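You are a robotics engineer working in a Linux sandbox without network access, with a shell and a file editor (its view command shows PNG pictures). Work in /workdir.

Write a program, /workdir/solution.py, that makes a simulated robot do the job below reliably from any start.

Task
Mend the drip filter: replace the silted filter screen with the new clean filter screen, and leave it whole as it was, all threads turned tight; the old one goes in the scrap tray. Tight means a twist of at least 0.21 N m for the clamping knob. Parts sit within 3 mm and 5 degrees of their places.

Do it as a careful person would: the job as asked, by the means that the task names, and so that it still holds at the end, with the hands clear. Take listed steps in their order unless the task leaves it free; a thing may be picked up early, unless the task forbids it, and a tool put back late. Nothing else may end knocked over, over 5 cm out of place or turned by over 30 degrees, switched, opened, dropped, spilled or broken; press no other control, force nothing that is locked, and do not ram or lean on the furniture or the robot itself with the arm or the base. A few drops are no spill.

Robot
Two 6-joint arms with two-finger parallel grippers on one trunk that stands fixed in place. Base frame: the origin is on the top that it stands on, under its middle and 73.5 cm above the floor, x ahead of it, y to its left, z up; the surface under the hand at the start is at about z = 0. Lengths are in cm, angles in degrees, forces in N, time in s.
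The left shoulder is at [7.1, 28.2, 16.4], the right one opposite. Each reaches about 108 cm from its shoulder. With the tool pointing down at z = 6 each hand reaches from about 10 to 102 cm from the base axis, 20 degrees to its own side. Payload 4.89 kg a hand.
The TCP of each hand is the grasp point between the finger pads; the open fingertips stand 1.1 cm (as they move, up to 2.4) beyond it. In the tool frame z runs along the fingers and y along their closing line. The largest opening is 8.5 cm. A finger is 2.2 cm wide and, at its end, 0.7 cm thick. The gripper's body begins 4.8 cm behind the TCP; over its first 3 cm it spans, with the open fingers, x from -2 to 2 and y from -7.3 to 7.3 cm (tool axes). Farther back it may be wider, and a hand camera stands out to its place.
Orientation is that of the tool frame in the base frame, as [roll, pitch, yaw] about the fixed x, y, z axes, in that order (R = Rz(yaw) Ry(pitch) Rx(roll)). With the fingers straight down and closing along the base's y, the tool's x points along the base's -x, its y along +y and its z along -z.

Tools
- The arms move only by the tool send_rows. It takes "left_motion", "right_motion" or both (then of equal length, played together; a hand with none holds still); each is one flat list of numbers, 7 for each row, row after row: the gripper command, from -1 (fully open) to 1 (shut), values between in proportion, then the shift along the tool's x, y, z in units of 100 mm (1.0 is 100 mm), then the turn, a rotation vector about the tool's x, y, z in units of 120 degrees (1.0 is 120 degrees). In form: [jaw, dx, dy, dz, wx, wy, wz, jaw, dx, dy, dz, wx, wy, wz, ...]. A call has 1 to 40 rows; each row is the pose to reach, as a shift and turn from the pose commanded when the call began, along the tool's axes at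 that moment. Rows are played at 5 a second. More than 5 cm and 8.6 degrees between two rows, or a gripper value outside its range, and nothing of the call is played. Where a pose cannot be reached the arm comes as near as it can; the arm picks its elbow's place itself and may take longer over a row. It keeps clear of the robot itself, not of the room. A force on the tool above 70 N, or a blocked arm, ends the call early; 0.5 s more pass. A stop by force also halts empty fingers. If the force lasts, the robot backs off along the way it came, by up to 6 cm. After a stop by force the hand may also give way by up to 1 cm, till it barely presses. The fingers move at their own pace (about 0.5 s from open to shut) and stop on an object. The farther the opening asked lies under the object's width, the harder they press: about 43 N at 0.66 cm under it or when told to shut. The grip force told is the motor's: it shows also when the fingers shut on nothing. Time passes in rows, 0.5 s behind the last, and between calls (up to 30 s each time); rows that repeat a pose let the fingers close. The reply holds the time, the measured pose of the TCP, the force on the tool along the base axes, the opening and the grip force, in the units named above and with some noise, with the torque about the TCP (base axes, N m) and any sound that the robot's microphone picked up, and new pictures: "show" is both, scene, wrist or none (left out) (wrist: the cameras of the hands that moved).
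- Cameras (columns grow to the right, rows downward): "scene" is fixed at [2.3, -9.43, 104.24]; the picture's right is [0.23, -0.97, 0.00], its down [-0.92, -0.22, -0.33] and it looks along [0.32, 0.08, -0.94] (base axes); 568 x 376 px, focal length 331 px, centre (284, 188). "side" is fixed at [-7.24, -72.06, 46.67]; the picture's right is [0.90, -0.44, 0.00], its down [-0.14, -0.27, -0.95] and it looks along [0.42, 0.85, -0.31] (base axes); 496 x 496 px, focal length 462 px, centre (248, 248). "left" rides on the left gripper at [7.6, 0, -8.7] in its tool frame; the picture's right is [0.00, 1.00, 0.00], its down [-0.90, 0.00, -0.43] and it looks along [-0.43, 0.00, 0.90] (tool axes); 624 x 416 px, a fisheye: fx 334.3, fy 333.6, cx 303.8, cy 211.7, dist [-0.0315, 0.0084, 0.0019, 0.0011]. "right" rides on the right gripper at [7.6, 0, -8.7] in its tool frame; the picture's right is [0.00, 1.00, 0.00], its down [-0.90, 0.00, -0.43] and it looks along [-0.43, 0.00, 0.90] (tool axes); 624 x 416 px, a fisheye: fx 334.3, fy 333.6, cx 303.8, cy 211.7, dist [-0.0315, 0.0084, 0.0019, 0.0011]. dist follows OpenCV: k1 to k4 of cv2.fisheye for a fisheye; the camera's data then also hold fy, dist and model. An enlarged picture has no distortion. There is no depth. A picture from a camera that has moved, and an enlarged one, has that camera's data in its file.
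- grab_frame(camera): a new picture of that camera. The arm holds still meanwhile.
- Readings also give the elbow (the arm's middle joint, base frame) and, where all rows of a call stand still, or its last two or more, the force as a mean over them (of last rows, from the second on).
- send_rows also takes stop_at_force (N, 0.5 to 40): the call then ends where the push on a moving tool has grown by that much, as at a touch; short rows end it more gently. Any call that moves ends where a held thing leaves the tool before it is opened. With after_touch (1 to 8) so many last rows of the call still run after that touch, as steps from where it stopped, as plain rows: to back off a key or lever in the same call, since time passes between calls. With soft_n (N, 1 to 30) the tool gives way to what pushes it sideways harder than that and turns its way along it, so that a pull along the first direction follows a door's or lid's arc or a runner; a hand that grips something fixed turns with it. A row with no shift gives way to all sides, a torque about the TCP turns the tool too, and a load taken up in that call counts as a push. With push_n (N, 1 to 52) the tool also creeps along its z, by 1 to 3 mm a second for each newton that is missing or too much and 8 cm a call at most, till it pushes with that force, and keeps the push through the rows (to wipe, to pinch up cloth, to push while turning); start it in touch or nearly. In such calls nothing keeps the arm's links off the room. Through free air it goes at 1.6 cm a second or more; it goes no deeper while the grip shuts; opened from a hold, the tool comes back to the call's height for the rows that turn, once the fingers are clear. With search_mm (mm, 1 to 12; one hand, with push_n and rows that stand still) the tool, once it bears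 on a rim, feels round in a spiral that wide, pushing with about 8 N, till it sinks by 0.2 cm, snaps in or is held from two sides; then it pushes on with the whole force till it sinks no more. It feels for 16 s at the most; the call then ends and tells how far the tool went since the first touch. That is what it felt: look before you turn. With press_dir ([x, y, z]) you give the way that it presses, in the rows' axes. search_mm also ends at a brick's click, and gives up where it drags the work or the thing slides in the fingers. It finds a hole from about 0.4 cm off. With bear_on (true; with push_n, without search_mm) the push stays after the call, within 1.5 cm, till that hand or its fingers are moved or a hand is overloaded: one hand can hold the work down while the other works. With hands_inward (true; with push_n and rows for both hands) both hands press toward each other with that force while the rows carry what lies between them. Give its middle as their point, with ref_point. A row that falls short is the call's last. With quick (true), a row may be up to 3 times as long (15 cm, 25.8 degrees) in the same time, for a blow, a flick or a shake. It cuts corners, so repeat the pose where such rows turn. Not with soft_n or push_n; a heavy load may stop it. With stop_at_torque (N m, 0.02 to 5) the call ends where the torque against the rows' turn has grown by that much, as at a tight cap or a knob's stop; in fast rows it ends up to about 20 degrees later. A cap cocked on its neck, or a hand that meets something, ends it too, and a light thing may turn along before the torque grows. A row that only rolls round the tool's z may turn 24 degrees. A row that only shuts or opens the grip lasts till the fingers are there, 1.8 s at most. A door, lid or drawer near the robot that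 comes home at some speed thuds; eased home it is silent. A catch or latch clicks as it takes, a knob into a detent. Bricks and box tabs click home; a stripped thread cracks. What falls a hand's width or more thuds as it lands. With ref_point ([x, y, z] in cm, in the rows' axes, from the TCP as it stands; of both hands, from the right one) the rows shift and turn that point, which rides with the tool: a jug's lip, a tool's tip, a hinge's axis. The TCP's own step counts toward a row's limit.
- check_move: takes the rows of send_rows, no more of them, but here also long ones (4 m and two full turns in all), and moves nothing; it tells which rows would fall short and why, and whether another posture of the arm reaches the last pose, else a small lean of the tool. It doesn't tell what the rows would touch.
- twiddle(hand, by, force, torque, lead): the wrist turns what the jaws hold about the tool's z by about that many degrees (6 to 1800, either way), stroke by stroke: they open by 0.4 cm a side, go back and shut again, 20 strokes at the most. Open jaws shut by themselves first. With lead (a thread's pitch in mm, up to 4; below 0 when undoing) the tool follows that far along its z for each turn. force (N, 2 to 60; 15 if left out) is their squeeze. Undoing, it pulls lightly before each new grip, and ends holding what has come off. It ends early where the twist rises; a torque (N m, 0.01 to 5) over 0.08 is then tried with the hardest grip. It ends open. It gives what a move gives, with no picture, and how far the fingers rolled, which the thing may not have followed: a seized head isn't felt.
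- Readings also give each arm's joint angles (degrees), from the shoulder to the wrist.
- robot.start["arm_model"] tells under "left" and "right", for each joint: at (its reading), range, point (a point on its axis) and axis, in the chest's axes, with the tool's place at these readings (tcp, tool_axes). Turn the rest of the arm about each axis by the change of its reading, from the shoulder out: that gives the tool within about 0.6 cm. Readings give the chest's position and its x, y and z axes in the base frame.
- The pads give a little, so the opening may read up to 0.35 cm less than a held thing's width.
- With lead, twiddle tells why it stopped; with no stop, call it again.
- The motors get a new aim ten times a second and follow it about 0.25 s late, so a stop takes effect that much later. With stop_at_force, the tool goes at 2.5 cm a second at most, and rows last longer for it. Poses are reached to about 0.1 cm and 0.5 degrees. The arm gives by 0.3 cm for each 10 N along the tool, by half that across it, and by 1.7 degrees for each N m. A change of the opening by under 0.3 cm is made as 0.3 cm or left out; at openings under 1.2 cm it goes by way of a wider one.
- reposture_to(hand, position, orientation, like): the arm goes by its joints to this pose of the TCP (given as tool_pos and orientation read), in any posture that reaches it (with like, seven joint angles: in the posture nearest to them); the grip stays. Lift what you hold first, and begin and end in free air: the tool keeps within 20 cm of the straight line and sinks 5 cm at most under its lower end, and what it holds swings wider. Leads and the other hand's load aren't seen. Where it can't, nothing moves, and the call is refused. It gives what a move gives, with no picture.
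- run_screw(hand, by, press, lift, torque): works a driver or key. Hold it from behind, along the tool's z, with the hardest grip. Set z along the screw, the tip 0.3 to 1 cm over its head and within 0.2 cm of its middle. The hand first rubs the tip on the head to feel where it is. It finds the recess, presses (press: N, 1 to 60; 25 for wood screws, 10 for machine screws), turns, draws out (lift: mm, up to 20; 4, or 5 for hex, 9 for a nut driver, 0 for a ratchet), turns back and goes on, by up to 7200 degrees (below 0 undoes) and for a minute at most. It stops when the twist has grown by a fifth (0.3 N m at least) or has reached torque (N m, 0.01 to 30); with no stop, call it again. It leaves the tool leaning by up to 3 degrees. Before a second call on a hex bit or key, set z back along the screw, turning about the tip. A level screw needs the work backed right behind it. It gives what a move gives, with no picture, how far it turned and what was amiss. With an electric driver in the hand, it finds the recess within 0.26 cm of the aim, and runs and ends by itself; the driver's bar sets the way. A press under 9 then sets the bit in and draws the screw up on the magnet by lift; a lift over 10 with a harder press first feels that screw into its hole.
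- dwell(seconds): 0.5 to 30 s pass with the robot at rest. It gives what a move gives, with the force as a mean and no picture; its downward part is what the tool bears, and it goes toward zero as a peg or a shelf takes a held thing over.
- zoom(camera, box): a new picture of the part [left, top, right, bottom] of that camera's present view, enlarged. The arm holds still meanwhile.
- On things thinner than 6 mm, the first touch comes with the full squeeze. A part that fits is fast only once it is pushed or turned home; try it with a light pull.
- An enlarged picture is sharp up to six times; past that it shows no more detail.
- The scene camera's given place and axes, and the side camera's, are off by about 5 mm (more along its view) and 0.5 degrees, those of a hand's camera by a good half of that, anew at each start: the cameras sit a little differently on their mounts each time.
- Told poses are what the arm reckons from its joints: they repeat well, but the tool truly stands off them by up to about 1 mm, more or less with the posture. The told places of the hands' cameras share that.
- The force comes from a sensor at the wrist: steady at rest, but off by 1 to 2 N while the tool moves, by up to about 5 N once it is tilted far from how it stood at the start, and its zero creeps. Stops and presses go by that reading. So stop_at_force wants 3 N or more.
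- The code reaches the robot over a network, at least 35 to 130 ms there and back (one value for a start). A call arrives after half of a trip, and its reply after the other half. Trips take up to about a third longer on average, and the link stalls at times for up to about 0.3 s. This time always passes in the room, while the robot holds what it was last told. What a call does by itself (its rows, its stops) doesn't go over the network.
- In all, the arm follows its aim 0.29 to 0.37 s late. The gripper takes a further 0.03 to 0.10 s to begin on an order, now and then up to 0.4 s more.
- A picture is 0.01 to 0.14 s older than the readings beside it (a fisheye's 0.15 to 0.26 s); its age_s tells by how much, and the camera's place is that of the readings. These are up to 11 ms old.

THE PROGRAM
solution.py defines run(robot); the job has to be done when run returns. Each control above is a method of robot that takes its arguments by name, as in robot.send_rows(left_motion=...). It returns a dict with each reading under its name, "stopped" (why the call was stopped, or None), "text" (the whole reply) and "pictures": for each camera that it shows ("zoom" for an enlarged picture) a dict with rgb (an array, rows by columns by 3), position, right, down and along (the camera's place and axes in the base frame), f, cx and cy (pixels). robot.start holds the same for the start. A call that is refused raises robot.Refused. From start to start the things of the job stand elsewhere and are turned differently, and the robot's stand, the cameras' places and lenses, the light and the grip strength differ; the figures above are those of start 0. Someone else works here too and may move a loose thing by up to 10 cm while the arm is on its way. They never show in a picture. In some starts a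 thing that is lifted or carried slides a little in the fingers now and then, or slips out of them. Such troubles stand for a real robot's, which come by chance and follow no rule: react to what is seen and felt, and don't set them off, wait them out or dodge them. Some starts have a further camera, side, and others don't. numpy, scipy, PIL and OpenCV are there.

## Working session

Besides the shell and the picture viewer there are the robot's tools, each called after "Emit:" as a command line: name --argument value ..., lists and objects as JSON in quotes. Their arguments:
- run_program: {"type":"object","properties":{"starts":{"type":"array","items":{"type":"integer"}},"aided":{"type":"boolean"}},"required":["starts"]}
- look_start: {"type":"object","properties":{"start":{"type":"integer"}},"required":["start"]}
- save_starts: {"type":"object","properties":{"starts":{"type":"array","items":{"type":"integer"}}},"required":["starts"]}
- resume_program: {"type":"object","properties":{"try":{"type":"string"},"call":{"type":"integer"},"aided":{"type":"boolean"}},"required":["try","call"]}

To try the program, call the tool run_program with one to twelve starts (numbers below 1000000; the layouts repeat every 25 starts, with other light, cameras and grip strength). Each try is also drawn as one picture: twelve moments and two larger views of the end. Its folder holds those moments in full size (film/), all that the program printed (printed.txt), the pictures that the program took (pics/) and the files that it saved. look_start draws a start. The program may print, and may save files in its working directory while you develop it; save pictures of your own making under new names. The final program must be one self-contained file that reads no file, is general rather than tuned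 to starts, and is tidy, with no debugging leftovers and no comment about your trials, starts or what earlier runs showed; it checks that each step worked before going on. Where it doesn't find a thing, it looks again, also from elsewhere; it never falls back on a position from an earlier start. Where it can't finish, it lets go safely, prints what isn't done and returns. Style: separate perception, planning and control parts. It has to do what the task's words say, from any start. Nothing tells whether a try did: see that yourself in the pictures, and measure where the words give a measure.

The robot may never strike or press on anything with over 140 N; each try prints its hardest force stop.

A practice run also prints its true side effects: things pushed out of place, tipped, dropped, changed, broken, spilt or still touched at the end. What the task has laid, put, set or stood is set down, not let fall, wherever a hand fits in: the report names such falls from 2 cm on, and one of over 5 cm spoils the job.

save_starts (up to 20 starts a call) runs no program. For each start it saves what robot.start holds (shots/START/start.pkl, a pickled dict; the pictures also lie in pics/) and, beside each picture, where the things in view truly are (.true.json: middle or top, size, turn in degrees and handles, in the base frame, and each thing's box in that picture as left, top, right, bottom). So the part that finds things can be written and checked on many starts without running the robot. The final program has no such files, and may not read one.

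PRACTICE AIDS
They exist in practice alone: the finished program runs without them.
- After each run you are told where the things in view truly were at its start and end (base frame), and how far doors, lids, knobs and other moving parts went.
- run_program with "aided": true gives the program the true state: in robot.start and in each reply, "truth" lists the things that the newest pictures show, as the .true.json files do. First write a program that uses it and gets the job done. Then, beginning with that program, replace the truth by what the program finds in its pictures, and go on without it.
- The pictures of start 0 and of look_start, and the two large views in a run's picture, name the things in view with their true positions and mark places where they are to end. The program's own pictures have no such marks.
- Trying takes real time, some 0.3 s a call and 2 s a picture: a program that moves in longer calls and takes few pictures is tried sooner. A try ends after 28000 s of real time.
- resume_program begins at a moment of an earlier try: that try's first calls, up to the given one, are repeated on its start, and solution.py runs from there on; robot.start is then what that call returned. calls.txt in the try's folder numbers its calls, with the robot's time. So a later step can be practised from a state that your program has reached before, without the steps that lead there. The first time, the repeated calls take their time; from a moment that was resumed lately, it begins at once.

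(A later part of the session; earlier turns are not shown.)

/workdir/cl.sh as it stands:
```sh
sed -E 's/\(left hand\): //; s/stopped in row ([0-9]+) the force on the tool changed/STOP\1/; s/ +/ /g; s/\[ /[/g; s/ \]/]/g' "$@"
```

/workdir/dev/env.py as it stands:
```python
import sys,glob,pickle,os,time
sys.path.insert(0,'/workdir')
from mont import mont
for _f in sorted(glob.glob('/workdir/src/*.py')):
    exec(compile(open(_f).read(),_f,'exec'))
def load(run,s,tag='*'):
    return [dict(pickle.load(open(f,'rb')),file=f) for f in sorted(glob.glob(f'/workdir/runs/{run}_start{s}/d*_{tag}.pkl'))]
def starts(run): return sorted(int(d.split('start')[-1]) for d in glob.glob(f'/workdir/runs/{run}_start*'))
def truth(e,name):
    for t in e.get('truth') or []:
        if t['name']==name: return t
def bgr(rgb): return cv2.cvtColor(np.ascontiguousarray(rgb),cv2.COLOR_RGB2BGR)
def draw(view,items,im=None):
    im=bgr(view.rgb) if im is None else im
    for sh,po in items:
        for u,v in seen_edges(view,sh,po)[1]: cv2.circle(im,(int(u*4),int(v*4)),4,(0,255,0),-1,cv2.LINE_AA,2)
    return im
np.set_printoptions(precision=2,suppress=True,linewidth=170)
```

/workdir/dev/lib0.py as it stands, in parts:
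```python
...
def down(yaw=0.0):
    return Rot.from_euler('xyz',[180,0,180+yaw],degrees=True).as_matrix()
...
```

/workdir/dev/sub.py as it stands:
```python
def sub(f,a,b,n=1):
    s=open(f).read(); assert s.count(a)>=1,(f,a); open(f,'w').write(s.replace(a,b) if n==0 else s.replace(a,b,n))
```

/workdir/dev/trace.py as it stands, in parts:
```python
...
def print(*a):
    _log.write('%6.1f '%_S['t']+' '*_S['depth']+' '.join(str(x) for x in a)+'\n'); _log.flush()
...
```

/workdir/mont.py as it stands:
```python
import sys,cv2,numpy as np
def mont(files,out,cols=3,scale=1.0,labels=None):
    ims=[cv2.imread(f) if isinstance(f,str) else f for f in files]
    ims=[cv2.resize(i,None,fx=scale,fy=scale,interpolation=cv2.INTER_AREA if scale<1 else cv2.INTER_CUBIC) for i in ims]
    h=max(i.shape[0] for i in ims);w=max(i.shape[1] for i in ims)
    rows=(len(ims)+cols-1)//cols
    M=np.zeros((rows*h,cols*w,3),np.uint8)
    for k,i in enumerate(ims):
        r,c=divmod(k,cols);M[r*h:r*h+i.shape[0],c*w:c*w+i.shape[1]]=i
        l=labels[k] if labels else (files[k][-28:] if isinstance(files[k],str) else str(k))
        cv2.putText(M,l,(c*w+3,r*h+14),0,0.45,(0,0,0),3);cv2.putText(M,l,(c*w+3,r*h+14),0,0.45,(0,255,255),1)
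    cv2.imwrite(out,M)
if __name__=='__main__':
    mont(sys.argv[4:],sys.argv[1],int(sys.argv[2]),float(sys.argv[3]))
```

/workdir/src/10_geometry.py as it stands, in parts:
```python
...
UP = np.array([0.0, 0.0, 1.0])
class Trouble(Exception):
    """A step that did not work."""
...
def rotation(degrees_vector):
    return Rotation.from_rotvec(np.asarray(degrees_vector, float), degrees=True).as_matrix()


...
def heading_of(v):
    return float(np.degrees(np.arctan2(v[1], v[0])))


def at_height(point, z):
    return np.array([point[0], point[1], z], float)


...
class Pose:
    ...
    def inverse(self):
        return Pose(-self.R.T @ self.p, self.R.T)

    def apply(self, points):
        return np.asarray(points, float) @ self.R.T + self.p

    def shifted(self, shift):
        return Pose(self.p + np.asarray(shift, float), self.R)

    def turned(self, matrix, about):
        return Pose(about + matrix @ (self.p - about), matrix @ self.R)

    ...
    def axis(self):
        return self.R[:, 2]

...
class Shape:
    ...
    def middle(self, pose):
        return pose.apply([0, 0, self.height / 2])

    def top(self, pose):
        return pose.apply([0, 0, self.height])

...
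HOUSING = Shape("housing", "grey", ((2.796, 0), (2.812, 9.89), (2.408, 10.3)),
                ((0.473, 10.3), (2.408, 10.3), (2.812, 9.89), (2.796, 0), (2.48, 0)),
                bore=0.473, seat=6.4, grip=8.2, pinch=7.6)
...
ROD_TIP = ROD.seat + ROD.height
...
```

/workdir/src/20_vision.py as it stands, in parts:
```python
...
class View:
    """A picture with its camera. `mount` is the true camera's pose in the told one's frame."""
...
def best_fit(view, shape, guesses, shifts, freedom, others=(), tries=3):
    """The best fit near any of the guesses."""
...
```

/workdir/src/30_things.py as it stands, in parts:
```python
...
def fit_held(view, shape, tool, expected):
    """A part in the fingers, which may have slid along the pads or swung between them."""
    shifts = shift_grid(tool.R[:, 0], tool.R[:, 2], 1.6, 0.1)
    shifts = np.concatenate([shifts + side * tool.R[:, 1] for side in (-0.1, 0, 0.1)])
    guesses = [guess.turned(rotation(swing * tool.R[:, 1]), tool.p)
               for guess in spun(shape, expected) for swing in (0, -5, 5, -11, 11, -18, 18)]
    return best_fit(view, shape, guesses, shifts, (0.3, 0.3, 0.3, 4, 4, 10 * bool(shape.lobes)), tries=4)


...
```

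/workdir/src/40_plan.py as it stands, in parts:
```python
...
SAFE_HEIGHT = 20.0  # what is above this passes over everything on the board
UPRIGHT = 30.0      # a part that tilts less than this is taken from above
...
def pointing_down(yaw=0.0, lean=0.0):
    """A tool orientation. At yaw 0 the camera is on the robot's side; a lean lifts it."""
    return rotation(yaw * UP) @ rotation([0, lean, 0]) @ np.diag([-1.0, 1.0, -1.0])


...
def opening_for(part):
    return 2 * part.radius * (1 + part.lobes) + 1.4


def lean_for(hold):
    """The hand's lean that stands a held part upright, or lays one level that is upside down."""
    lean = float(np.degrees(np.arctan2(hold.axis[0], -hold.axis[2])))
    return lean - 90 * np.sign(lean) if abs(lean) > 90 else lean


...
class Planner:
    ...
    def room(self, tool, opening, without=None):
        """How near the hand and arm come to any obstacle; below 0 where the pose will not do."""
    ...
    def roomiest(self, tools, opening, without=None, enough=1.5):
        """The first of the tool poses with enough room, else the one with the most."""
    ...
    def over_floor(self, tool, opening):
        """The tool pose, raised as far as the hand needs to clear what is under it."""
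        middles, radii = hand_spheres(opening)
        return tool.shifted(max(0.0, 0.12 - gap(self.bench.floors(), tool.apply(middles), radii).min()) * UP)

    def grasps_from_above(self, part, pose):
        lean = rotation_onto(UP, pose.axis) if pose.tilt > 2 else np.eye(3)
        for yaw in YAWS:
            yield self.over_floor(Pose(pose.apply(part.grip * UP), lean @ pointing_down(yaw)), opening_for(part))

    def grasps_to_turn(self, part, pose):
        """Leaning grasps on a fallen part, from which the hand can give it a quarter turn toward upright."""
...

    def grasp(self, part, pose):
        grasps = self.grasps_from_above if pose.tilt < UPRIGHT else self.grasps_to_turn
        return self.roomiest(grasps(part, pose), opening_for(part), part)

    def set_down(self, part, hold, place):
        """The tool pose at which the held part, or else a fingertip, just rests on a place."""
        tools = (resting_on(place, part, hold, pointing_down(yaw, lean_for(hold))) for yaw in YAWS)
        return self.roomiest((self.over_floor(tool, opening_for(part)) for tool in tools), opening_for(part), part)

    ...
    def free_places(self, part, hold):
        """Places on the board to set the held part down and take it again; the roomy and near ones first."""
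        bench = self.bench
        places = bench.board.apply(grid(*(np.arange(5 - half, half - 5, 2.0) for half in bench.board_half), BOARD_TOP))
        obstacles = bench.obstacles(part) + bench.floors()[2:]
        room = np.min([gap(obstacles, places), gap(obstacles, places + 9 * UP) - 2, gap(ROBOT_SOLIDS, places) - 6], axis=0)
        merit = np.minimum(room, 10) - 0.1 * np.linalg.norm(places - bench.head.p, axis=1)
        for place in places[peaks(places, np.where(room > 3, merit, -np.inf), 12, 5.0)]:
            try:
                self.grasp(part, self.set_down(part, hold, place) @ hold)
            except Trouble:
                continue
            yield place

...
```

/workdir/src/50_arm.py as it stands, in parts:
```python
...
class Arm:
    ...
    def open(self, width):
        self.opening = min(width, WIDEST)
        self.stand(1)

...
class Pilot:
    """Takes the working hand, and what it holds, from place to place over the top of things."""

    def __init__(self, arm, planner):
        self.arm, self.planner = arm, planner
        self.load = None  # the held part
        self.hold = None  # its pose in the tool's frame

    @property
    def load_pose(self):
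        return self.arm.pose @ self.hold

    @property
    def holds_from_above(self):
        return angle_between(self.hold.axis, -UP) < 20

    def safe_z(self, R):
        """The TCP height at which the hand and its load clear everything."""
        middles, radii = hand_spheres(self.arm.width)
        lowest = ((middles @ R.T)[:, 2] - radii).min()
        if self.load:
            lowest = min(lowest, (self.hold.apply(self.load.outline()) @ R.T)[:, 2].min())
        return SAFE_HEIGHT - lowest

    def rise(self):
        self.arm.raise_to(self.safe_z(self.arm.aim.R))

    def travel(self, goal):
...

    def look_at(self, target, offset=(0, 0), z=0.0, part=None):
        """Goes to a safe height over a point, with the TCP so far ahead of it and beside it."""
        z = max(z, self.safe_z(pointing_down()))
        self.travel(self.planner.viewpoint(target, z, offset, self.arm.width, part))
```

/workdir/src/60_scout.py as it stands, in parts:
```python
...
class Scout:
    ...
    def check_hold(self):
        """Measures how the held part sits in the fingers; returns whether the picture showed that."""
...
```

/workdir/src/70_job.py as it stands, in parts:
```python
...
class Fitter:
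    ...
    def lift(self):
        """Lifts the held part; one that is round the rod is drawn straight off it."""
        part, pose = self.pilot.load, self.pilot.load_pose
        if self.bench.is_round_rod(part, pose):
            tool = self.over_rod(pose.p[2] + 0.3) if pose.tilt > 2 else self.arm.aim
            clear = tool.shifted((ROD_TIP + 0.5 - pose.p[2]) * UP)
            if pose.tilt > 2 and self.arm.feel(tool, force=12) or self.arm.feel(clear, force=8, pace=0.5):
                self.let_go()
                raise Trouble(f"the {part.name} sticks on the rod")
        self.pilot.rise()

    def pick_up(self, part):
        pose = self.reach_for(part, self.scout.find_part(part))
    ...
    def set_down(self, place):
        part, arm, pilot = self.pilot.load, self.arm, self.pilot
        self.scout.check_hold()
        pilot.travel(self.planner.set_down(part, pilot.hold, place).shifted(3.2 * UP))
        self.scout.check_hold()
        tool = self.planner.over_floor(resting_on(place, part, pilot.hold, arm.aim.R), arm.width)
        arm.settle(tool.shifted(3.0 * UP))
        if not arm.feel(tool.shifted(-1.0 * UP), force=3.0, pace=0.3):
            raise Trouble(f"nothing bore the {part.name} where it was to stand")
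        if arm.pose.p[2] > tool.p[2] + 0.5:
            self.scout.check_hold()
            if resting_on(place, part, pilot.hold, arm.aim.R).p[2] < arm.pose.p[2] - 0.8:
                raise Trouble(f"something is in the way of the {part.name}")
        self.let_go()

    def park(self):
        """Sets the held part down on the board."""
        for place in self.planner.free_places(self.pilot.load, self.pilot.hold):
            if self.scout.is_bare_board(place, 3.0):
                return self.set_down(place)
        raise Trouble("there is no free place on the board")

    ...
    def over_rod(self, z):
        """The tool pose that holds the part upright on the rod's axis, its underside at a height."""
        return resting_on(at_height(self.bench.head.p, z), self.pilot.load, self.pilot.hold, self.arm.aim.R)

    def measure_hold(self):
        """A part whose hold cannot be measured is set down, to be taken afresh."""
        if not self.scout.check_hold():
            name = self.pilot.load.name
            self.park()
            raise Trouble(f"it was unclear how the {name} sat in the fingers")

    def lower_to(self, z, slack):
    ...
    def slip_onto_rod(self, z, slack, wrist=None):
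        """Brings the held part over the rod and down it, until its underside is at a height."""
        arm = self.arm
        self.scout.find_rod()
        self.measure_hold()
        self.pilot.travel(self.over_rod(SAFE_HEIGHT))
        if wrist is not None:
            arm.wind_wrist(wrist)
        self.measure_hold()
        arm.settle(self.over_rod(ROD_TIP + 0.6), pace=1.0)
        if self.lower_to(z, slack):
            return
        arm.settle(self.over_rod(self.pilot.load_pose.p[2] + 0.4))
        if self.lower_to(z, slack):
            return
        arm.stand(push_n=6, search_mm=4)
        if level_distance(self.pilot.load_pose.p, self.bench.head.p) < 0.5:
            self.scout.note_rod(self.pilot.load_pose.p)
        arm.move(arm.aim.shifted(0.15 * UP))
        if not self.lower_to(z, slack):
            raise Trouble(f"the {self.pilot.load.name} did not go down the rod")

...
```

Emit:
run_program --starts '[0,2,4,5,7,9,11,22]' --aided true

```text
start 0: the program ran to its end; ended at 571 s after 355 calls; force stops 0; side effects: none; picture: runs/015_start0/film.png
truly, at the start (base frame, cm): filter head middle [39.1, 14.5, 9.4], turned -86.0 degrees; clean filter screen middle [19.8, -7.5, 4.9], turned 162.0 degrees; filter housing middle [39.1, 14.5, 11.6], turned -86.0 degrees; clamping knob middle [39.1, 14.5, 17.5], turned -86.0 degrees; filter scrap top [33.1, -8.4, 1.3], turned 10.0 degrees; drip filter leaflet middle [64.4, -6.6, 13.3], turned -90.0 degrees; scrap tray middle [33.1, -8.4, 2.2], turned 10.0 degrees; filter parts board middle [35.1, 11.7, 0.5], turned -88.0 degrees
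truly, at the end (base frame, cm): filter head middle [39.0, 14.5, 9.4], turned -86.0 degrees; clean filter screen middle [39.1, 14.5, 10.4], turned 162.0 degrees; filter housing middle [39.1, 14.5, 11.5], turned -86.0 degrees; clamping knob middle [39.0, 14.5, 17.5], turned -74.0 degrees; silted filter screen middle [33.1, -8.6, 5.3], turned -89.0 degrees; filter scrap top [33.1, -8.4, 1.3], turned 10.0 degrees; scrap tray middle [33.1, -8.4, 2.2], turned 10.0 degrees; drip filter leaflet middle [64.4, -6.6, 13.3], turned -90.0 degrees; filter parts board middle [35.1, 11.7, 0.5], turned -88.0 degrees

start 2: the program ran to its end; ended at 576 s after 358 calls; force stops 0; side effects: none; picture: runs/015_start2/film.png
truly, at the start (base frame, cm): filter head middle [28.3, 11.9, 9.4], turned -57.0 degrees; clean filter screen middle [28.7, -15.2, 4.9], turned -167.0 degrees; filter housing middle [28.3, 11.9, 11.6], turned -57.0 degrees; clamping knob middle [28.3, 11.9, 17.5], turned -57.0 degrees; filter scrap top [40.1, -21.2, 1.3], turned -90.0 degrees; drip filter leaflet middle [63.0, -1.9, 13.3], turned -92.0 degrees; scrap tray middle [40.1, -21.2, 2.2], turned -90.0 degrees
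truly, at the end (base frame, cm): filter head middle [28.2, 11.9, 9.4], turned -57.0 degrees; clean filter screen middle [28.2, 11.9, 10.4], turned -168.0 degrees; filter housing middle [28.1, 11.9, 11.5], turned -58.0 degrees; clamping knob middle [28.2, 11.9, 17.5], turned -73.0 degrees; silted filter screen middle [39.9, -21.3, 5.3], turned -57.0 degrees; filter scrap top [40.1, -21.2, 1.3], turned -90.0 degrees; scrap tray middle [40.1, -21.2, 2.2], turned -90.0 degrees; drip filter leaflet middle [63.0, -1.9, 13.3], turned -92.0 degrees

start 4: the program ran to its end; ended at 594 s after 368 calls; force stops 0; side effects: none; picture: runs/015_start4/film.png
truly, at the start (base frame, cm): filter head middle [36.3, 17.2, 9.4], turned -104.0 degrees; clean filter screen middle [30.0, -2.9, 4.9], turned 134.0 degrees; filter housing middle [36.3, 17.2, 11.6], turned -104.0 degrees; clamping knob middle [36.3, 17.2, 17.5], turned -104.0 degrees; filter scrap top [18.9, -3.0, 1.3], turned 2.0 degrees; drip filter leaflet middle [63.1, -7.3, 13.3], turned -90.0 degrees; filter parts board middle [32.7, 13.8, 0.5], turned -89.0 degrees
truly, at the end (base frame, cm): filter head middle [36.3, 17.2, 9.4], turned -104.0 degrees; clean filter screen middle [36.4, 17.2, 10.4], turned 134.0 degrees; filter housing middle [36.3, 17.2, 11.5], turned -104.0 degrees; clamping knob middle [36.3, 17.2, 17.5], turned -119.0 degrees; silted filter screen middle [18.8, -3.1, 5.3], turned -104.0 degrees; filter scrap top [18.9, -3.0, 1.3], turned 2.0 degrees; scrap tray middle [18.9, -3.0, 2.2], turned 2.0 degrees; filter parts board middle [32.7, 13.8, 0.5], turned -89.0 degrees

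start 5: the program ran to its end; ended at 557 s after 336 calls; force stops 0; side effects: none; picture: runs/015_start5/film.png
truly, at the start (base frame, cm): filter head middle [34.2, 12.0, 9.4], turned -64.0 degrees; clean filter screen middle [18.9, -15.8, 4.9], turned -33.0 degrees; filter housing middle [34.2, 12.0, 11.6], turned -64.0 degrees; clamping knob middle [34.2, 12.0, 17.5], turned -64.0 degrees; filter scrap top [42.2, -22.3, 1.3], turned -89.0 degrees; drip filter leaflet middle [64.9, -7.7, 13.3], turned -90.0 degrees; scrap tray middle [42.2, -22.3, 2.2], turned -89.0 degrees
truly, at the end (base frame, cm): filter head middle [34.1, 12.0, 9.4], turned -64.0 degrees; clean filter screen middle [34.2, 12.0, 10.4], turned -33.0 degrees; filter housing middle [34.2, 12.1, 11.5], turned -65.0 degrees; clamping knob middle [34.1, 12.0, 17.5], turned -81.0 degrees; silted filter screen middle [42.1, -22.4, 5.3], turned -64.0 degrees; filter scrap top [42.2, -22.3, 1.3], turned -89.0 degrees; scrap tray middle [42.2, -22.3, 2.2], turned -89.0 degrees; drip filter leaflet middle [64.9, -7.7, 13.3], turned -90.0 degrees

start 7: the program ran to its end; ended at 606 s after 368 calls; force stops 0; side effects: none; picture: runs/015_start7/film.png
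truly, at the start (base frame, cm): filter head middle [31.8, 8.4, 9.4], turned -124.0 degrees; clean filter screen middle [18.9, -13.4, 4.9], turned -45.0 degrees; filter housing middle [31.8, 8.4, 11.6], turned -124.0 degrees; clamping knob middle [31.8, 8.4, 17.5], turned -124.0 degrees; filter scrap top [35.2, -15.1, 1.3], turned -99.0 degrees; drip filter leaflet middle [62.8, -6.5, 13.3], turned -90.0 degrees; scrap tray middle [35.2, -15.1, 2.2], turned -99.0 degrees; filter parts board middle [33.2, 4.7, 0.5], turned -89.0 degrees
truly, at the end (base frame, cm): filter head middle [31.8, 8.4, 9.4], turned -124.0 degrees; clean filter screen middle [31.7, 8.4, 10.4], turned -45.0 degrees; filter housing middle [31.8, 8.3, 11.5], turned -123.0 degrees; clamping knob middle [31.8, 8.4, 17.5], turned -138.0 degrees; silted filter screen middle [35.2, -15.2, 5.3], turned -124.0 degrees; filter scrap top [35.2, -15.1, 1.3], turned -99.0 degrees; scrap tray middle [35.2, -15.1, 2.2], turned -99.0 degrees; drip filter leaflet middle [62.8, -6.5, 13.3], turned -90.0 degrees; filter parts board middle [33.2, 4.7, 0.5], turned -89.0 degrees

start 9: the program ran to its end; ended at 601 s after 363 calls; force stops 0; side effects: none; picture: runs/015_start9/film.png
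truly, at the start (base frame, cm): filter head middle [35.6, 2.1, 9.4], turned -140.0 degrees; clean filter screen middle [21.1, -16.3, 4.9], turned 127.0 degrees; filter housing middle [35.6, 2.1, 11.6], turned -140.0 degrees; clamping knob middle [35.6, 2.1, 17.5], turned -140.0 degrees; filter scrap top [36.4, -18.1, 1.3], turned -159.0 degrees; drip filter leaflet middle [64.3, -11.8, 13.3], turned -90.0 degrees; scrap tray middle [36.4, -18.1, 2.2], turned -159.0 degrees; filter parts board middle [34.4, 5.5, 0.5], turned -88.0 degrees
truly, at the end (base frame, cm): filter head middle [35.6, 2.1, 9.4], turned -140.0 degrees; clean filter screen middle [35.7, 2.1, 10.4], turned 128.0 degrees; filter housing middle [35.6, 2.1, 11.5], turned -135.0 degrees; clamping knob middle [35.6, 2.1, 17.5], turned -143.0 degrees; silted filter screen middle [36.3, -18.2, 5.3], turned -138.0 degrees; filter scrap top [36.3, -18.1, 1.3], turned -159.0 degrees; scrap tray middle [36.3, -18.1, 2.2], turned -159.0 degrees; drip filter leaflet middle [64.3, -11.8, 13.3], turned -90.0 degrees; filter parts board middle [34.4, 5.5, 0.5], turned -88.0 degrees

start 11: the program ran to its end; ended at 573 s after 352 calls; force stops 0; side effects: none; picture: runs/015_start11/film.png
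truly, at the start (base frame, cm): filter head middle [32.8, 14.3, 9.4], turned -102.0 degrees; clean filter screen middle [24.4, -22.4, 4.9], turned -159.0 degrees; filter housing middle [32.8, 14.3, 11.6], turned -102.0 degrees; clamping knob middle [32.8, 14.3, 17.5], turned -102.0 degrees; filter scrap top [29.4, -7.5, 1.3], turned 180.0 degrees; drip filter leaflet middle [64.3, -6.8, 13.3], turned -90.0 degrees; scrap tray middle [29.4, -7.5, 2.2], turned 180.0 degrees; filter parts board middle [36.3, 5.8, 0.5], turned -90.0 degrees
truly, at the end (base frame, cm): filter head middle [32.7, 14.3, 9.4], turned -102.0 degrees; clean filter screen middle [32.7, 14.3, 10.4], turned -159.0 degrees; filter housing middle [32.8, 14.3, 11.5], turned -102.0 degrees; clamping knob middle [32.7, 14.3, 17.5], turned -120.0 degrees; silted filter screen middle [29.3, -7.6, 5.3], turned -102.0 degrees; filter scrap top [29.4, -7.5, 1.3], turned 180.0 degrees; scrap tray middle [29.4, -7.5, 2.2], turned 180.0 degrees; filter parts board middle [36.3, 5.8, 0.5], turned -90.0 degrees; drip filter leaflet middle [64.3, -6.8, 13.3], turned -90.0 degrees

start 22: the program ran to its end; ended at 347 s after 244 calls; force stops 0; side effects: none; picture: runs/015_start22/film.png
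truly, at the start (base frame, cm): filter head middle [38.0, 3.9, 9.4], turned -90.0 degrees; clean filter screen middle [27.4, 5.6, 4.9], turned 15.0 degrees; filter housing middle [38.0, 3.9, 11.6], turned -90.0 degrees; clamping knob middle [38.0, 3.9, 17.5], turned -90.0 degrees; filter scrap top [41.6, -16.5, 1.3], turned -89.0 degrees; drip filter leaflet middle [63.9, -1.2, 13.3], turned -91.0 degrees; scrap tray middle [41.6, -16.5, 2.2], turned -89.0 degrees; filter parts board middle [34.2, 14.4, 0.5], turned -89.0 degrees
truly, at the end (base frame, cm): filter head middle [38.0, 4.0, 9.4], turned -90.0 degrees; clean filter screen middle [24.7, 3.5, 4.9], turned 16.0 degrees; pressure cone middle [38.0, 4.0, 15.2], turned -90.0 degrees; filter housing middle [28.1, 8.0, 3.7], turned 31.0 degrees; clamping knob middle [22.2, -9.8, 1.7], turned 159.0 degrees; silted filter screen middle [38.0, 4.0, 10.4], turned -90.0 degrees; filter scrap top [41.6, -16.5, 1.3], turned -89.0 degrees; filter parts board middle [34.2, 14.4, 0.5], turned -89.0 degrees; scrap tray middle [41.6, -16.5, 2.2], turned -89.0 degrees; drip filter leaflet middle [63.9, -1.2, 13.3], turned -91.0 degrees
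```

```bash
cd /workdir; for s in 0 2 4 5 7 9 11; do echo == $s; grep -E "While|Not done|Error|mended|twist_to" runs/015_start$s/log.txt | ./cl.sh; done; echo; ./cl.sh runs/015_start22/log.txt | sed -n '30,200p' | cut -c1-190
```

```text
== 0
 543.7 twist_to True rolled 9.0
 556.4 twist_to True rolled 0.0
 570.6 The filter is mended.
== 2
 546.4 twist_to True rolled 1.0
 558.6 twist_to True rolled 0.0
 575.5 The filter is mended.
== 4
 317.0 While trying to fit the pressure cone: the pressure cone is no longer where it was.
 569.0 twist_to True rolled 9.0
 581.0 twist_to True rolled 0.0
 594.3 The filter is mended.
== 5
 530.2 twist_to True rolled 8.0
 542.7 twist_to True rolled 0.0
 556.5 The filter is mended.
== 7
 365.2 While trying to fit the housing: the housing is no longer where it was.
 579.8 twist_to True rolled 17.0
 592.6 twist_to True rolled 0.0
 605.9 The filter is mended.
== 9
 574.9 twist_to True rolled 8.0
 587.8 twist_to True rolled 0.0
 601.1 The filter is mended.
== 11
 546.9 twist_to True rolled 8.0
 559.4 twist_to True rolled 0.0
 572.7 The filter is mended.

 98.5 stroke [37.99 4.01 19.69] F [-0.3 -0.3 0.] M [0.16 -0.18 -0.05]
 104.6 shut_on w 3.37 F [0.3 -0.2 0.5]
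 108.3 stroke [37.99 4. 19.8] F [0.1 0.1 0.3] M [0.01 0.02 -0.05]
 115.1 shut_on w 3.41 F [-0.2 -0.3 0.2]
 118.8 stroke [37.98 3.99 19.92] F [-0.3 0.5 0.5] M [-0.07 -0.01 -0.05]
 120.1 stop: row 3 the force [37.98, 3.99, 19.92] [-0.2, 0.7, 0.2] [-0.07, 0.0, -0.01] 3.41
 128.0 shut_on w 3.41 F [0.4 0.3 0.2]
 131.7 stroke [38.01 3.94 20.] F [0.3 0.3 0.6] M [-0.04 0.07 0.01]
 143.3 is_bare_board [22.23 -9.71 0.9] True
 143.3 set_down
 143.3 fit_held #14 clamping knob 0.84 moved [-0. 0.01 -0.02] swing 0.1 tilt 0.3 err [-0.01 0.02 -0.02] true tilt 0
 148.4 fit_held #15 clamping knob 0.83 moved [-0.01 0. 0.01] swing 0.2 tilt 0.2 err [0.05 0.04 0.05] true tilt 0
 156.9 stop: row 13 the force [22.22, -9.77, 3.46] [-0.2, -0.1, 1.1] [-0.02, -0.07, 0.0] 3.41
 160.3 Done: take off the clamping knob.
 160.3 pick_up housing
 164.9 fit_near #16 housing 0.72 [38.05 4.02 11.48] tilt 0.3 err [0.05 0.12 -0.12] true tilt 0
 167.5 fit_near #17 housing 0.74 [38.06 3.99 11.5] tilt 0.2 err [0.06 0.09 -0.1] true tilt 0
 173.5 fit_near #18 housing 0.71 [38.01 3.98 11.52] tilt 0.2 err [0.01 0.08 -0.08] true tilt 0
 175.7 shut_on w 5.48 F [-0.2 0. 0.9]
 185.7 is_bare_board [23.9 20.31 0.9] True
 185.7 set_down
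 185.7 fit_held #20 housing 0.28 moved [1.39 -0.05 1.71] swing 2.0 tilt 1.8 err [-1.9 0.71 1.22] true tilt 12
 192.6 fit_held #21 housing 0.25 moved [1.67 0.19 1.3] swing 1.6 tilt 1.4 err [-2.12 0.89 1.62] true tilt 12
 202.6 stop: row 2 the force [24.14, 20.26, 12.5] [0.0, 1.2, 5.2] [0.22, 0.02, -0.02] 5.37
 202.6 fit_held #22 housing 0.26 moved [1.64 -0.02 1.67] swing 4.6 tilt 4.0 err [-1.99 0.76 1.31] true tilt 12
 202.6 While trying to take off the housing: something is in the way of the housing.
 202.6 recover
 210.3 is_bare_board [23.9 20.31 0.9] True
 210.3 set_down
 210.3 fit_held #24 housing 0.26 moved [1.75 0.09 1.6] swing 4.7 tilt 4.4 err [-2.11 0.86 1.39] true tilt 12
 217.2 fit_held #25 housing 0.27 moved [1.54 0. 1.76] swing 4.5 tilt 4.4 err [-1.72 0.75 1.21] true tilt 12
 227.2 stop: row 2 the force [24.1, 20.35, 12.37] [0.0, 0.4, 2.8] [-0.01, -0.08, -0.01] 5.39
 227.2 fit_held #26 housing 0.25 moved [1.66 -0.01 1.57] swing 5.4 tilt 4.4 err [-1.82 0.88 1.28] true tilt 13
 227.2 While trying to take off the housing: something is in the way of the housing.
 227.2 recover
 232.3 is_bare_board [23.9 20.31 0.9] True
 232.3 set_down
 232.3 fit_held #28 housing 0.26 moved [1.69 0.03 1.6] swing 5.8 tilt 5.6 err [-1.81 0.92 1.25] true tilt 14
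 239.1 fit_held #29 housing 0.20 moved [-0.12 -0.14 -1.15] swing 17.5 tilt 17.5 err [-0. 0.74 4.] true tilt 14
 249.3 stop: row 2 the force [23.95, 20.29, 12.39] [1.1, -0.4, 1.9] [-0.03, 0.0, 0.0] 5.39
 249.3 fit_held #30 housing 0.20 moved [-0.11 -0.16 -1.12] swing 17.6 tilt 17.4 err [0.06 0.73 3.99] true tilt 14
 249.3 While trying to take off the housing: something is in the way of the housing.
 249.3 recover
 255.8 is_bare_board [23.9 20.31 0.9] True
 255.8 set_down
 255.8 fit_held #32 housing 0.27 moved [1.67 0.02 1.61] swing 6.0 tilt 5.9 err [-1.68 0.96 1.24] true tilt 13
 262.7 fit_held #33 housing 0.27 moved [1.7 0.08 1.71] swing 5.5 tilt 5.4 err [-1.63 0.75 1.39] true tilt 10
 272.9 stop: row 2 the force [24.08, 20.34, 12.38] [-0.1, -0.3, 3.2] [0.09, -0.06, -0.01] 5.39
 272.9 fit_held #34 housing 0.20 moved [0.45 -0.12 -1.38] swing 16.8 tilt 16.2 err [-0.47 0.64 4.25] true tilt 12
 272.9 While trying to take off the housing: something is in the way of the housing.
 272.9 recover
 278.0 is_bare_board [23.9 20.31 0.9] True
 278.0 set_down
 278.0 fit_held #36 housing 0.28 moved [1.68 0.08 1.63] swing 5.8 tilt 5.7 err [-1.68 0.94 1.23] true tilt 13
 284.9 fit_held #37 housing 0.21 moved [0.18 -0.11 -1.32] swing 17.7 tilt 17.8 err [-0.14 0.78 4.2] true tilt 13
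 295.0 stop: row 2 the force [23.92, 20.27, 12.4] [0.0, -0.3, 1.9] [0.06, -0.12, 0.0] 5.39
 295.0 fit_held #38 housing 0.22 moved [-0.01 -0.16 -1.12] swing 18.0 tilt 17.8 err [0.12 0.61 4.] true tilt 13
 295.0 While trying to take off the housing: something is in the way of the housing.
 295.0 recover
 301.5 is_bare_board [23.9 20.31 0.9] True
 301.5 set_down
 301.5 fit_held #40 housing 0.28 moved [1.69 -0.02 1.66] swing 6.7 tilt 6.4 err [-1.67 0.77 1.18] true tilt 12
 308.4 fit_held #41 housing 0.20 moved [0.22 -0.12 -1.37] swing 17.4 tilt 17.6 err [-0.1 0.66 4.27] true tilt 13
 318.5 stop: row 2 the force [23.97, 20.27, 12.41] [0.4, 0.5, 1.6] [-0.09, -0.08, -0.01] 5.39
 318.5 fit_held #42 housing 0.20 moved [0.16 -0.19 -1.2] swing 18.3 tilt 18.0 err [-0.09 0.68 4.1] true tilt 13
 318.5 While trying to take off the housing: something is in the way of the housing.
 318.5 recover
 322.7 stop: row 2 the held t [31.58, 20.27, 28.12] [-0.7, -0.1, 0.2] [0.01, -0.08, 0.01] 0.0
 322.7 While trying to take off the housing: the part slipped out of the fingers.
 322.7 recover
 326.1 pick_up housing
 329.0 sightings #43 housing [28. 8.2 3.7] [35.3 10. 4.2] true [28.1, 8.0, 3.7]
 342.6 fit_anyhow #46 housing 0.71 ev 215 col 1.00 [28.16 8.1 3.65] tilt 90.0 hd -59 err [0.06 0.1 -0.05] true tilt 90
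 342.6 While trying to take off the housing: there is no room for the hand.
 342.6 recover
 346.7 Not done: take off the housing; take off the pressure cone; put the silted screen in the scrap tray; fit the clean screen; fit the pressure cone; fit the housing; screw the clamping k
```

View /workdir/runs/015_start22/film.png

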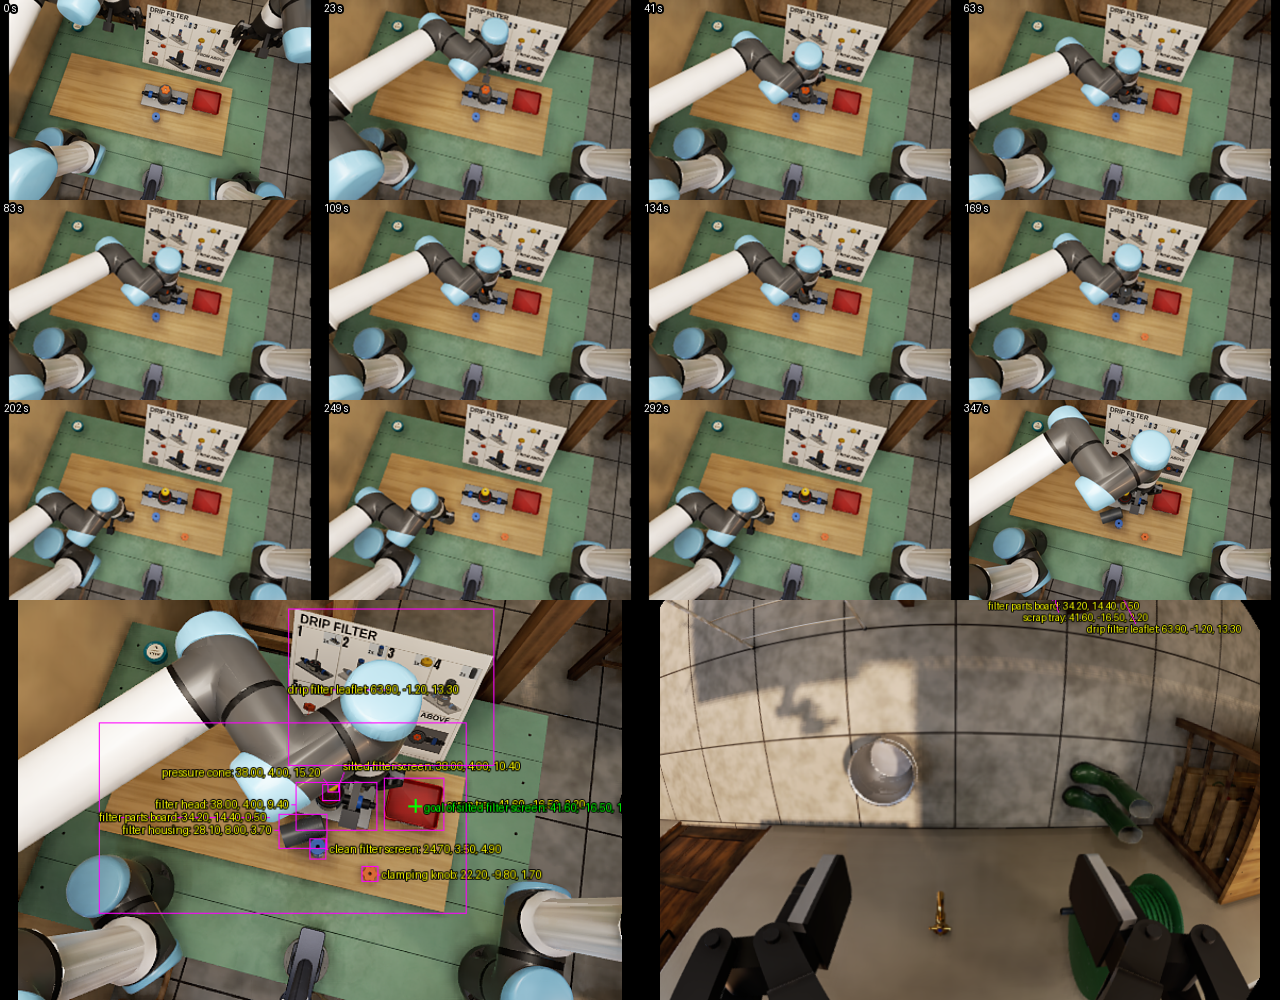

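```bash
cd /workdir; cat dev/show.py; cat > dev/t14.py <<'EOF'
exec(open('/workdir/dev/env.py').read())
E=load('015',22)
ims=[];labs=[]
for n in (18,19,20,22,34,42):
    e=E[n-1]; t=truth(e,'filter housing'); T=Pose(*e['tool'])
    print(n,T.p,heading_of(-T.R[:,0]),t and (T.inverse().apply(t['centre']),t['tilt']))
    ims.append(cv2.resize(bgr(e['pic']['rgb']),(420,420))); labs.append(str(n))
mont(ims,'/workdir/v/a.png',3,1.0,labs)
EOF
python3 dev/t14.py; grep -n -i -E "slid|slip" runs/015_start22/calls.txt | head; sed -n 95,112p runs/015_start22/calls.txt | cut -c1-200
```

```text
import sys,glob,pickle,cv2
sys.path.insert(0,'/workdir')
from mont import mont
fs=sorted(glob.glob(sys.argv[2]))
ims=[cv2.cvtColor(pickle.load(open(f,'rb'))['pic']['rgb'],cv2.COLOR_RGB2BGR) for f in fs]
mont(ims,sys.argv[1],int(sys.argv[3]),float(sys.argv[4]),[f.split('/')[-1][:-4] for f in fs])
18 [38.02  3.98 14.53] 0.1000000000000008 (array([ 0.02, -0.07,  2.93]), 0)
19 [31.5  20.26 28.14] 0.1000000000000008 (array([-0.5 , -0.75,  5.94]), 12)
20 [31.5  20.26 28.14] 0.1000000000000008 (array([-0.5 , -0.75,  5.94]), 12)
22 [24.14 20.26 12.5 ] 0.19999999999999457 (array([-0.34, -0.78,  6.  ]), 12)
34 [24.08 20.34 12.38] 0.10000000000000081 (array([ 0.01, -0.8 ,  5.87]), 12)
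42 [23.97 20.27 12.41] -7.016709298534876e-15 (array([ 0.07, -0.85,  5.91]), 13)
95 156.9 s send_rows
96 158.0 s send_rows
97 160.3 s send_rows
98 162.2 s send_rows
99 163.6 s send_rows
100 164.9 s send_rows
101 164.9 s zoom
102 166.2 s send_rows
103 167.5 s send_rows
104 167.6 s zoom
105 169.0 s send_rows
106 173.5 s send_rows
107 173.6 s zoom
108 175.7 s send_rows
109 181.6 s send_rows
110 182.7 s send_rows
111 184.4 s send_rows
112 185.7 s send_rows
```

View /workdir/v/a.png

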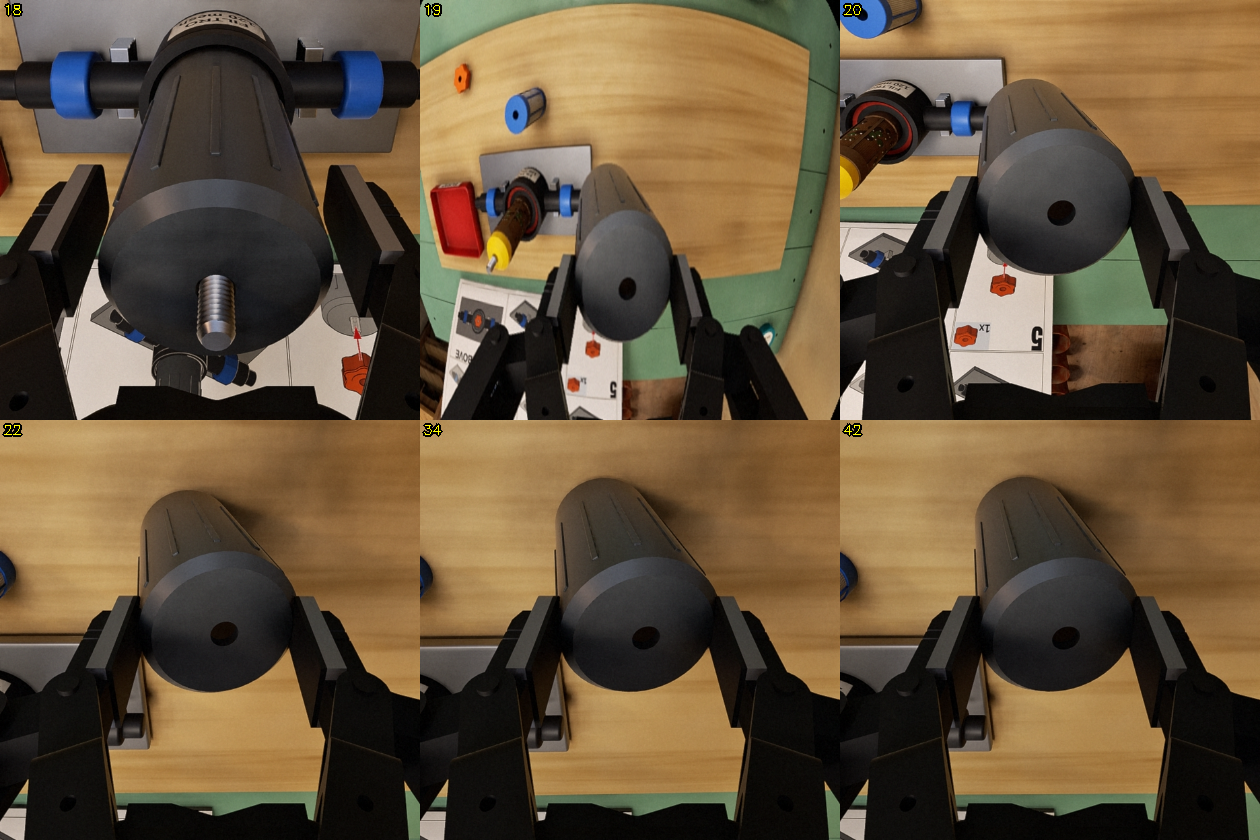

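```bash
cd /workdir; python3 - <<'EOF'
exec(open('dev/sub.py').read())
sub('src/30_things.py','''    guesses = [guess.turned(rotation(swing * tool.R[:, 1]), tool.p)
               for guess in spun(shape, expected) for swing in (0, -5, 5, -11, 11, -18, 18)]
    return best_fit(view, shape, guesses, shifts, (0.3, 0.3, 0.3, 4, 4, 10 * bool(shape.lobes)), tries=4)
''','''    holds, fits = [expected], []
    if shape.is_long:
        hanging = expected.shifted(2.2 * tool.axis)
        holds += [hanging.turned(rotation(rock * tool.R[:, 0]), shape.top(hanging)) for rock in (0, -7, 7, -14, 14)]
    for hold in holds:
        guesses = [guess.turned(rotation(swing * tool.R[:, 1]), tool.p)
                   for guess in spun(shape, hold) for swing in (0, -5, 5, -11, 11, -18, 18)]
        fits.append(best_fit(view, shape, guesses, shifts, (0.3, 0.3, 0.3, 4, 4, 10 * bool(shape.lobes)), tries=4))
        if fits[-1].score > 0.62:
            break
    return max(fits, key=lambda fit: fit.score)
''')
sub('src/50_arm.py','''    def safe_z(self, R):
        """The TCP height at which the hand and its load clear everything."""
''','''    @property
    def holds_firmly(self):
        return self.holds_from_above and self.hold.p[2] < self.load.grip + 1.6

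    def safe_z(self, R):
        """The TCP height at which the hand and its load clear everything, even if a long load slides."""
''')
sub('src/50_arm.py','''@ R.T)[:, 2].min())
        return SAFE_HEIGHT''','''@ R.T)[:, 2].min() - 1.8 * self.load.is_long)
        return SAFE_HEIGHT''')
sub('src/50_arm.py','''    def look_at(self''','''    def hover(self, goal):
        self.travel(Pose(at_height(goal.p, self.safe_z(goal.R)), goal.R))

    def look_at(self''')
sub('src/70_job.py','''                raise Trouble(f"the {part.name} sticks on the rod")
        self.pilot.rise()
''','''                raise Trouble(f"the {part.name} sticks on the rod")
        self.pilot.rise()
        self.scout.check_hold()
''')
sub('src/70_job.py','''        if arm.pose.p[2] > tool.p[2] + 0.5:
            self.scout.check_hold()
            if''','''        if arm.pose.p[2] > tool.p[2] + 0.5 and self.scout.check_hold():
            if''')
sub('src/70_job.py','''        """A part whose hold cannot be measured is set down, to be taken afresh."""
        if not self.scout.check_hold():
            name = self.pilot.load.name
            self.park()
            raise Trouble(f"it was unclear how the {name} sat in the fingers")
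''','''        """A part whose hold is poor, or cannot be measured, is set down to be taken afresh."""
        if not (self.scout.check_hold() and self.pilot.holds_firmly):
            name = self.pilot.load.name
            self.park()
            raise Trouble(f"the {name} did not sit well in the fingers")
''')
sub('src/70_job.py','self.pilot.travel(self.over_rod(SAFE_HEIGHT))','self.pilot.hover(self.over_rod(ROD_TIP))')
sub('src/40_plan.py','''    """The hand's lean that stands a held part upright, or lays one level that is upside down."""
    lean = float(np.degrees(np.arctan2(hold.axis[0], -hold.axis[2])))
    return lean - 90 * np.sign(lean) if abs(lean) > 90 else lean
''','''    """The hand's lean that stands a held part upright, or else, if that is too much, lays it level."""
    lean = float(np.degrees(np.arctan2(hold.axis[0], -hold.axis[2])))
    return lean - 90 * np.sign(lean) if abs(lean) > 78 else lean
''')
sub('src/40_plan.py','''    def grasp(self, part, pose):
        grasps = self.grasps_from_above if pose.tilt < UPRIGHT else self.grasps_to_turn
        return self.roomiest(grasps(part, pose), opening_for(part), part)
''','''    def grasps_to_shift(self, part, pose):
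        """Plumb grasps on a fallen part, good only for taking it to a place with more room."""
        for share, turn in itertools.product((0.5, 0.3, 0.7, 0.15, 0.85), (0, 180)):
            point = pose.apply(share * part.height * UP) + 0.8 * UP
            yield self.over_floor(Pose(point, pointing_down(heading_of(pose.axis) + turn)), opening_for(part))

    def grasp(self, part, pose, cramped=True):
        if pose.tilt < UPRIGHT:
            return self.roomiest(self.grasps_from_above(part, pose), opening_for(part), part)
        try:
            return self.roomiest(self.grasps_to_turn(part, pose), opening_for(part), part)
        except Trouble:
            if not cramped:
                raise
            return self.roomiest(self.grasps_to_shift(part, pose), opening_for(part), part)
''')
sub('src/40_plan.py','self.grasp(part, self.set_down(part, hold, place) @ hold)','self.grasp(part, self.set_down(part, hold, place) @ hold, cramped=False)')
EOF
cat > dev/t14.py <<'EOF'
exec(open('/workdir/dev/env.py').read())
E=load('015',22)
hold=Pose(np.array([0,0,8.2]),np.diag([-1.,1,-1]))
e0=E[0]
for n in (20,21,22,34,42):
    e=E[n-1]; t=truth(e,'filter housing'); T=Pose(*e['tool'])
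    v=View(e['pic'],Pose(*e['mount']),e['gain'])
    t0=time.time(); f=fit_held(v,HOUSING,T,T@hold)
    print(n,'%.2f'%f.score,f.pose.tilt,t['tilt'],HOUSING.middle(f.pose)-t['centre'],time.time()-t0)
EOF
python3 dev/t14.py; for s in 4 7; do grep -B6 -A12 "While" runs/015_start$s/log.txt | ./cl.sh | cut -c1-170; done
```

```text
20 0.83 12.375660518693829 12 [ 0.02  0.09 -0.07] 0.9150032997131348
21 0.82 11.879323828576911 12 [ 0.01  0.07 -0.09] 0.8911483287811279
22 0.84 11.700585459716432 12 [ 0.01  0.1  -0.1 ] 0.9144198894500732
34 0.83 11.815804947292872 12 [-0.04  0.02 -0.09] 0.8531205654144287
42 0.82 12.679921631975338 13 [-0.03  0.1  -0.06] 0.8394904136657715
 305.4 lower_to True underside [36.35 17.17 6.39] rod [36.31 17.2] F [0. -0.6 0.9]
 309.3 fit_near #42 clean screen 0.87 [36.36 17.19 10.36] tilt 0.1 err [-0.04 -0.01 -0.04] true tilt 0
 309.3 Done: fit the clean screen.
 309.3 pick_up pressure cone
 312.9 fit_near #43 pressure cone 0.98 [43.37 -7.95 1.62] tilt 0.1 err [0.07 -0.05 -0.08] true tilt 0
 317.0 fit_near #44 pressure cone 0.03 [43.43 -6.75 1.61] tilt 0.3 err [-4.27 8.45 -0.09] true tilt 0
 317.0 While trying to fit the pressure cone: the pressure cone is no longer where it was.
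 317.0 recover
 319.3 pick_up pressure cone
 320.6 fit_near #45 pressure cone 0.02 [41.56 -8.47 1.62] tilt 0.2 err [-6.14 6.73 -0.08] true tilt 0
 323.6 sightings #46 pressure cone [47.6 -15.3 1.7] true [47.7, -15.2, 1.7]
 334.1 fit_anyhow #49 pressure cone 0.95 ev 377 col 1.00 [47.69 -15.25 1.72] tilt 0.0 hd 76 err [-0.01 -0.05 0.02] true tilt 0
 342.8 fit_near #50 pressure cone 0.94 [47.7 -15.22 1.67] tilt 0.1 err [-0. -0.02 -0.03] true tilt 0
 347.9 fit_near #51 pressure cone 0.94 [47.69 -15.22 1.67] tilt 0.1 err [-0.01 -0.02 -0.03] true tilt 0
 349.9 shut_on w 3.31 F [1.5 -0.7 -0.5]
 352.2 put_on_rod
 356.0 fit_near #52 rod 0.93 [36.32 17.23 12.15] tilt 0.0 err [0.02 0.03 2.75] true tilt 0
 356.0 fit_held #53 pressure cone 0.92 moved [-0. -0.05 0.01] swing 0.1 tilt 0.1 err [-0. -0.02 -0.07] true tilt 0
 361.7 fit_held #54 pressure cone 0.93 moved [-0. -0. 0.] swing 0.0 tilt 0.1 err [-0.01 0.03 -0.04] true tilt 0
 354.4 lower_to True underside [31.79 8.27 14.4] rod [31.78 8.35] F [0.2 0.1 1.7]
 358.3 fit_near #49 pressure cone 0.86 [31.82 8.26 15.18] tilt 0.2 err [0.02 -0.04 -0.02] true tilt 0
 358.3 Done: fit the pressure cone.
 358.3 pick_up housing
 362.0 fit_near #50 housing 0.93 [36.61 29.72 5.96] tilt 0.1 err [0.01 -0.08 -0.14] true tilt 0
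 365.2 fit_near #51 housing 0.07 [37.7 30.13 5.87] tilt 0.8 err [-2.4 -5.97 -0.23] true tilt 0
 365.2 While trying to fit the housing: the housing is no longer where it was.
 365.2 recover
 366.9 pick_up housing
 369.7 fit_near #52 housing 0.04 [38.42 30.31 5.96] tilt 0.2 err [-1.68 -5.79 -0.14] true tilt 0
 372.8 sightings #53 housing [40. 36. 6.] [55. -0.6 2.8] true [40.1, 36.1, 6.1]
 387.5 fit_anyhow #56 housing 0.80 ev 263 col 0.99 [40.11 36.09 6.] tilt 0.1 hd 99 err [0.01 -0.01 -0.1] true tilt 0
 393.5 fit_near #57 housing 0.85 [40.13 36.11 5.97] tilt 0.1 err [0.03 0.01 -0.13] true tilt 0
 399.0 fit_near #58 housing 0.87 [40.12 36.11 6.] tilt 0.1 err [0.02 0.01 -0.1] true tilt 0
 400.6 shut_on w 5.62 F [-0.4 0.2 0.9]
 402.9 put_on_rod
 406.5 fit_near #59 rod 0.90 [31.79 8.31 12.15] tilt 0.0 err [-0.01 0.01 2.75] true tilt 0
 406.5 fit_held #60 housing 0.81 moved [-0. -0.01 -0.01] swing 0.2 tilt 0.3 err [-0.04 0. -0.03] true tilt 0
 409.8 fit_held #61 housing 0.82 moved [0. 0.01 0.] swing 0.1 tilt 0.3 err [-0.07 -0.07 -0.06] true tilt 0
```

```bash
cd /workdir; for s in 0 9 2; do grep twiddle runs/015_start$s/calls.txt; done; cat > solution.py <<'EOF'
import numpy as np
def run(robot):
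    def rows(jaw,deg,n=4,**k):
        return robot.send_rows(left_motion=[jaw,0,0,0,0,0,deg/120]*n,**k)
    r=rows(-0.2,0); m0=r['left_moment'][2]; print('open',r['left_moment'],r['left_gripper_width'])
    r=rows(1,0); print('shut',r['left_moment'],r['left_gripper_width'],r['left_contact_force'])
    def yaw(r): return [t['yaw'] for t in r.get('truth',[]) if t['name']=='clamping knob']
    tot=0
    for d in [-0.5]*14+[-2]*14:
        r=rows(1,d,3,show='wrist'); tot+=d
        print(tot,r['left_orientation'][2],'M %.2f'%(r['left_moment'][2]-m0),yaw(r))
    rows(-0.2,0)
EOF
```

```text
341 543.7 s twiddle
342 556.4 s twiddle
350 574.9 s twiddle
351 587.8 s twiddle
343 546.4 s twiddle
344 558.6 s twiddle
```

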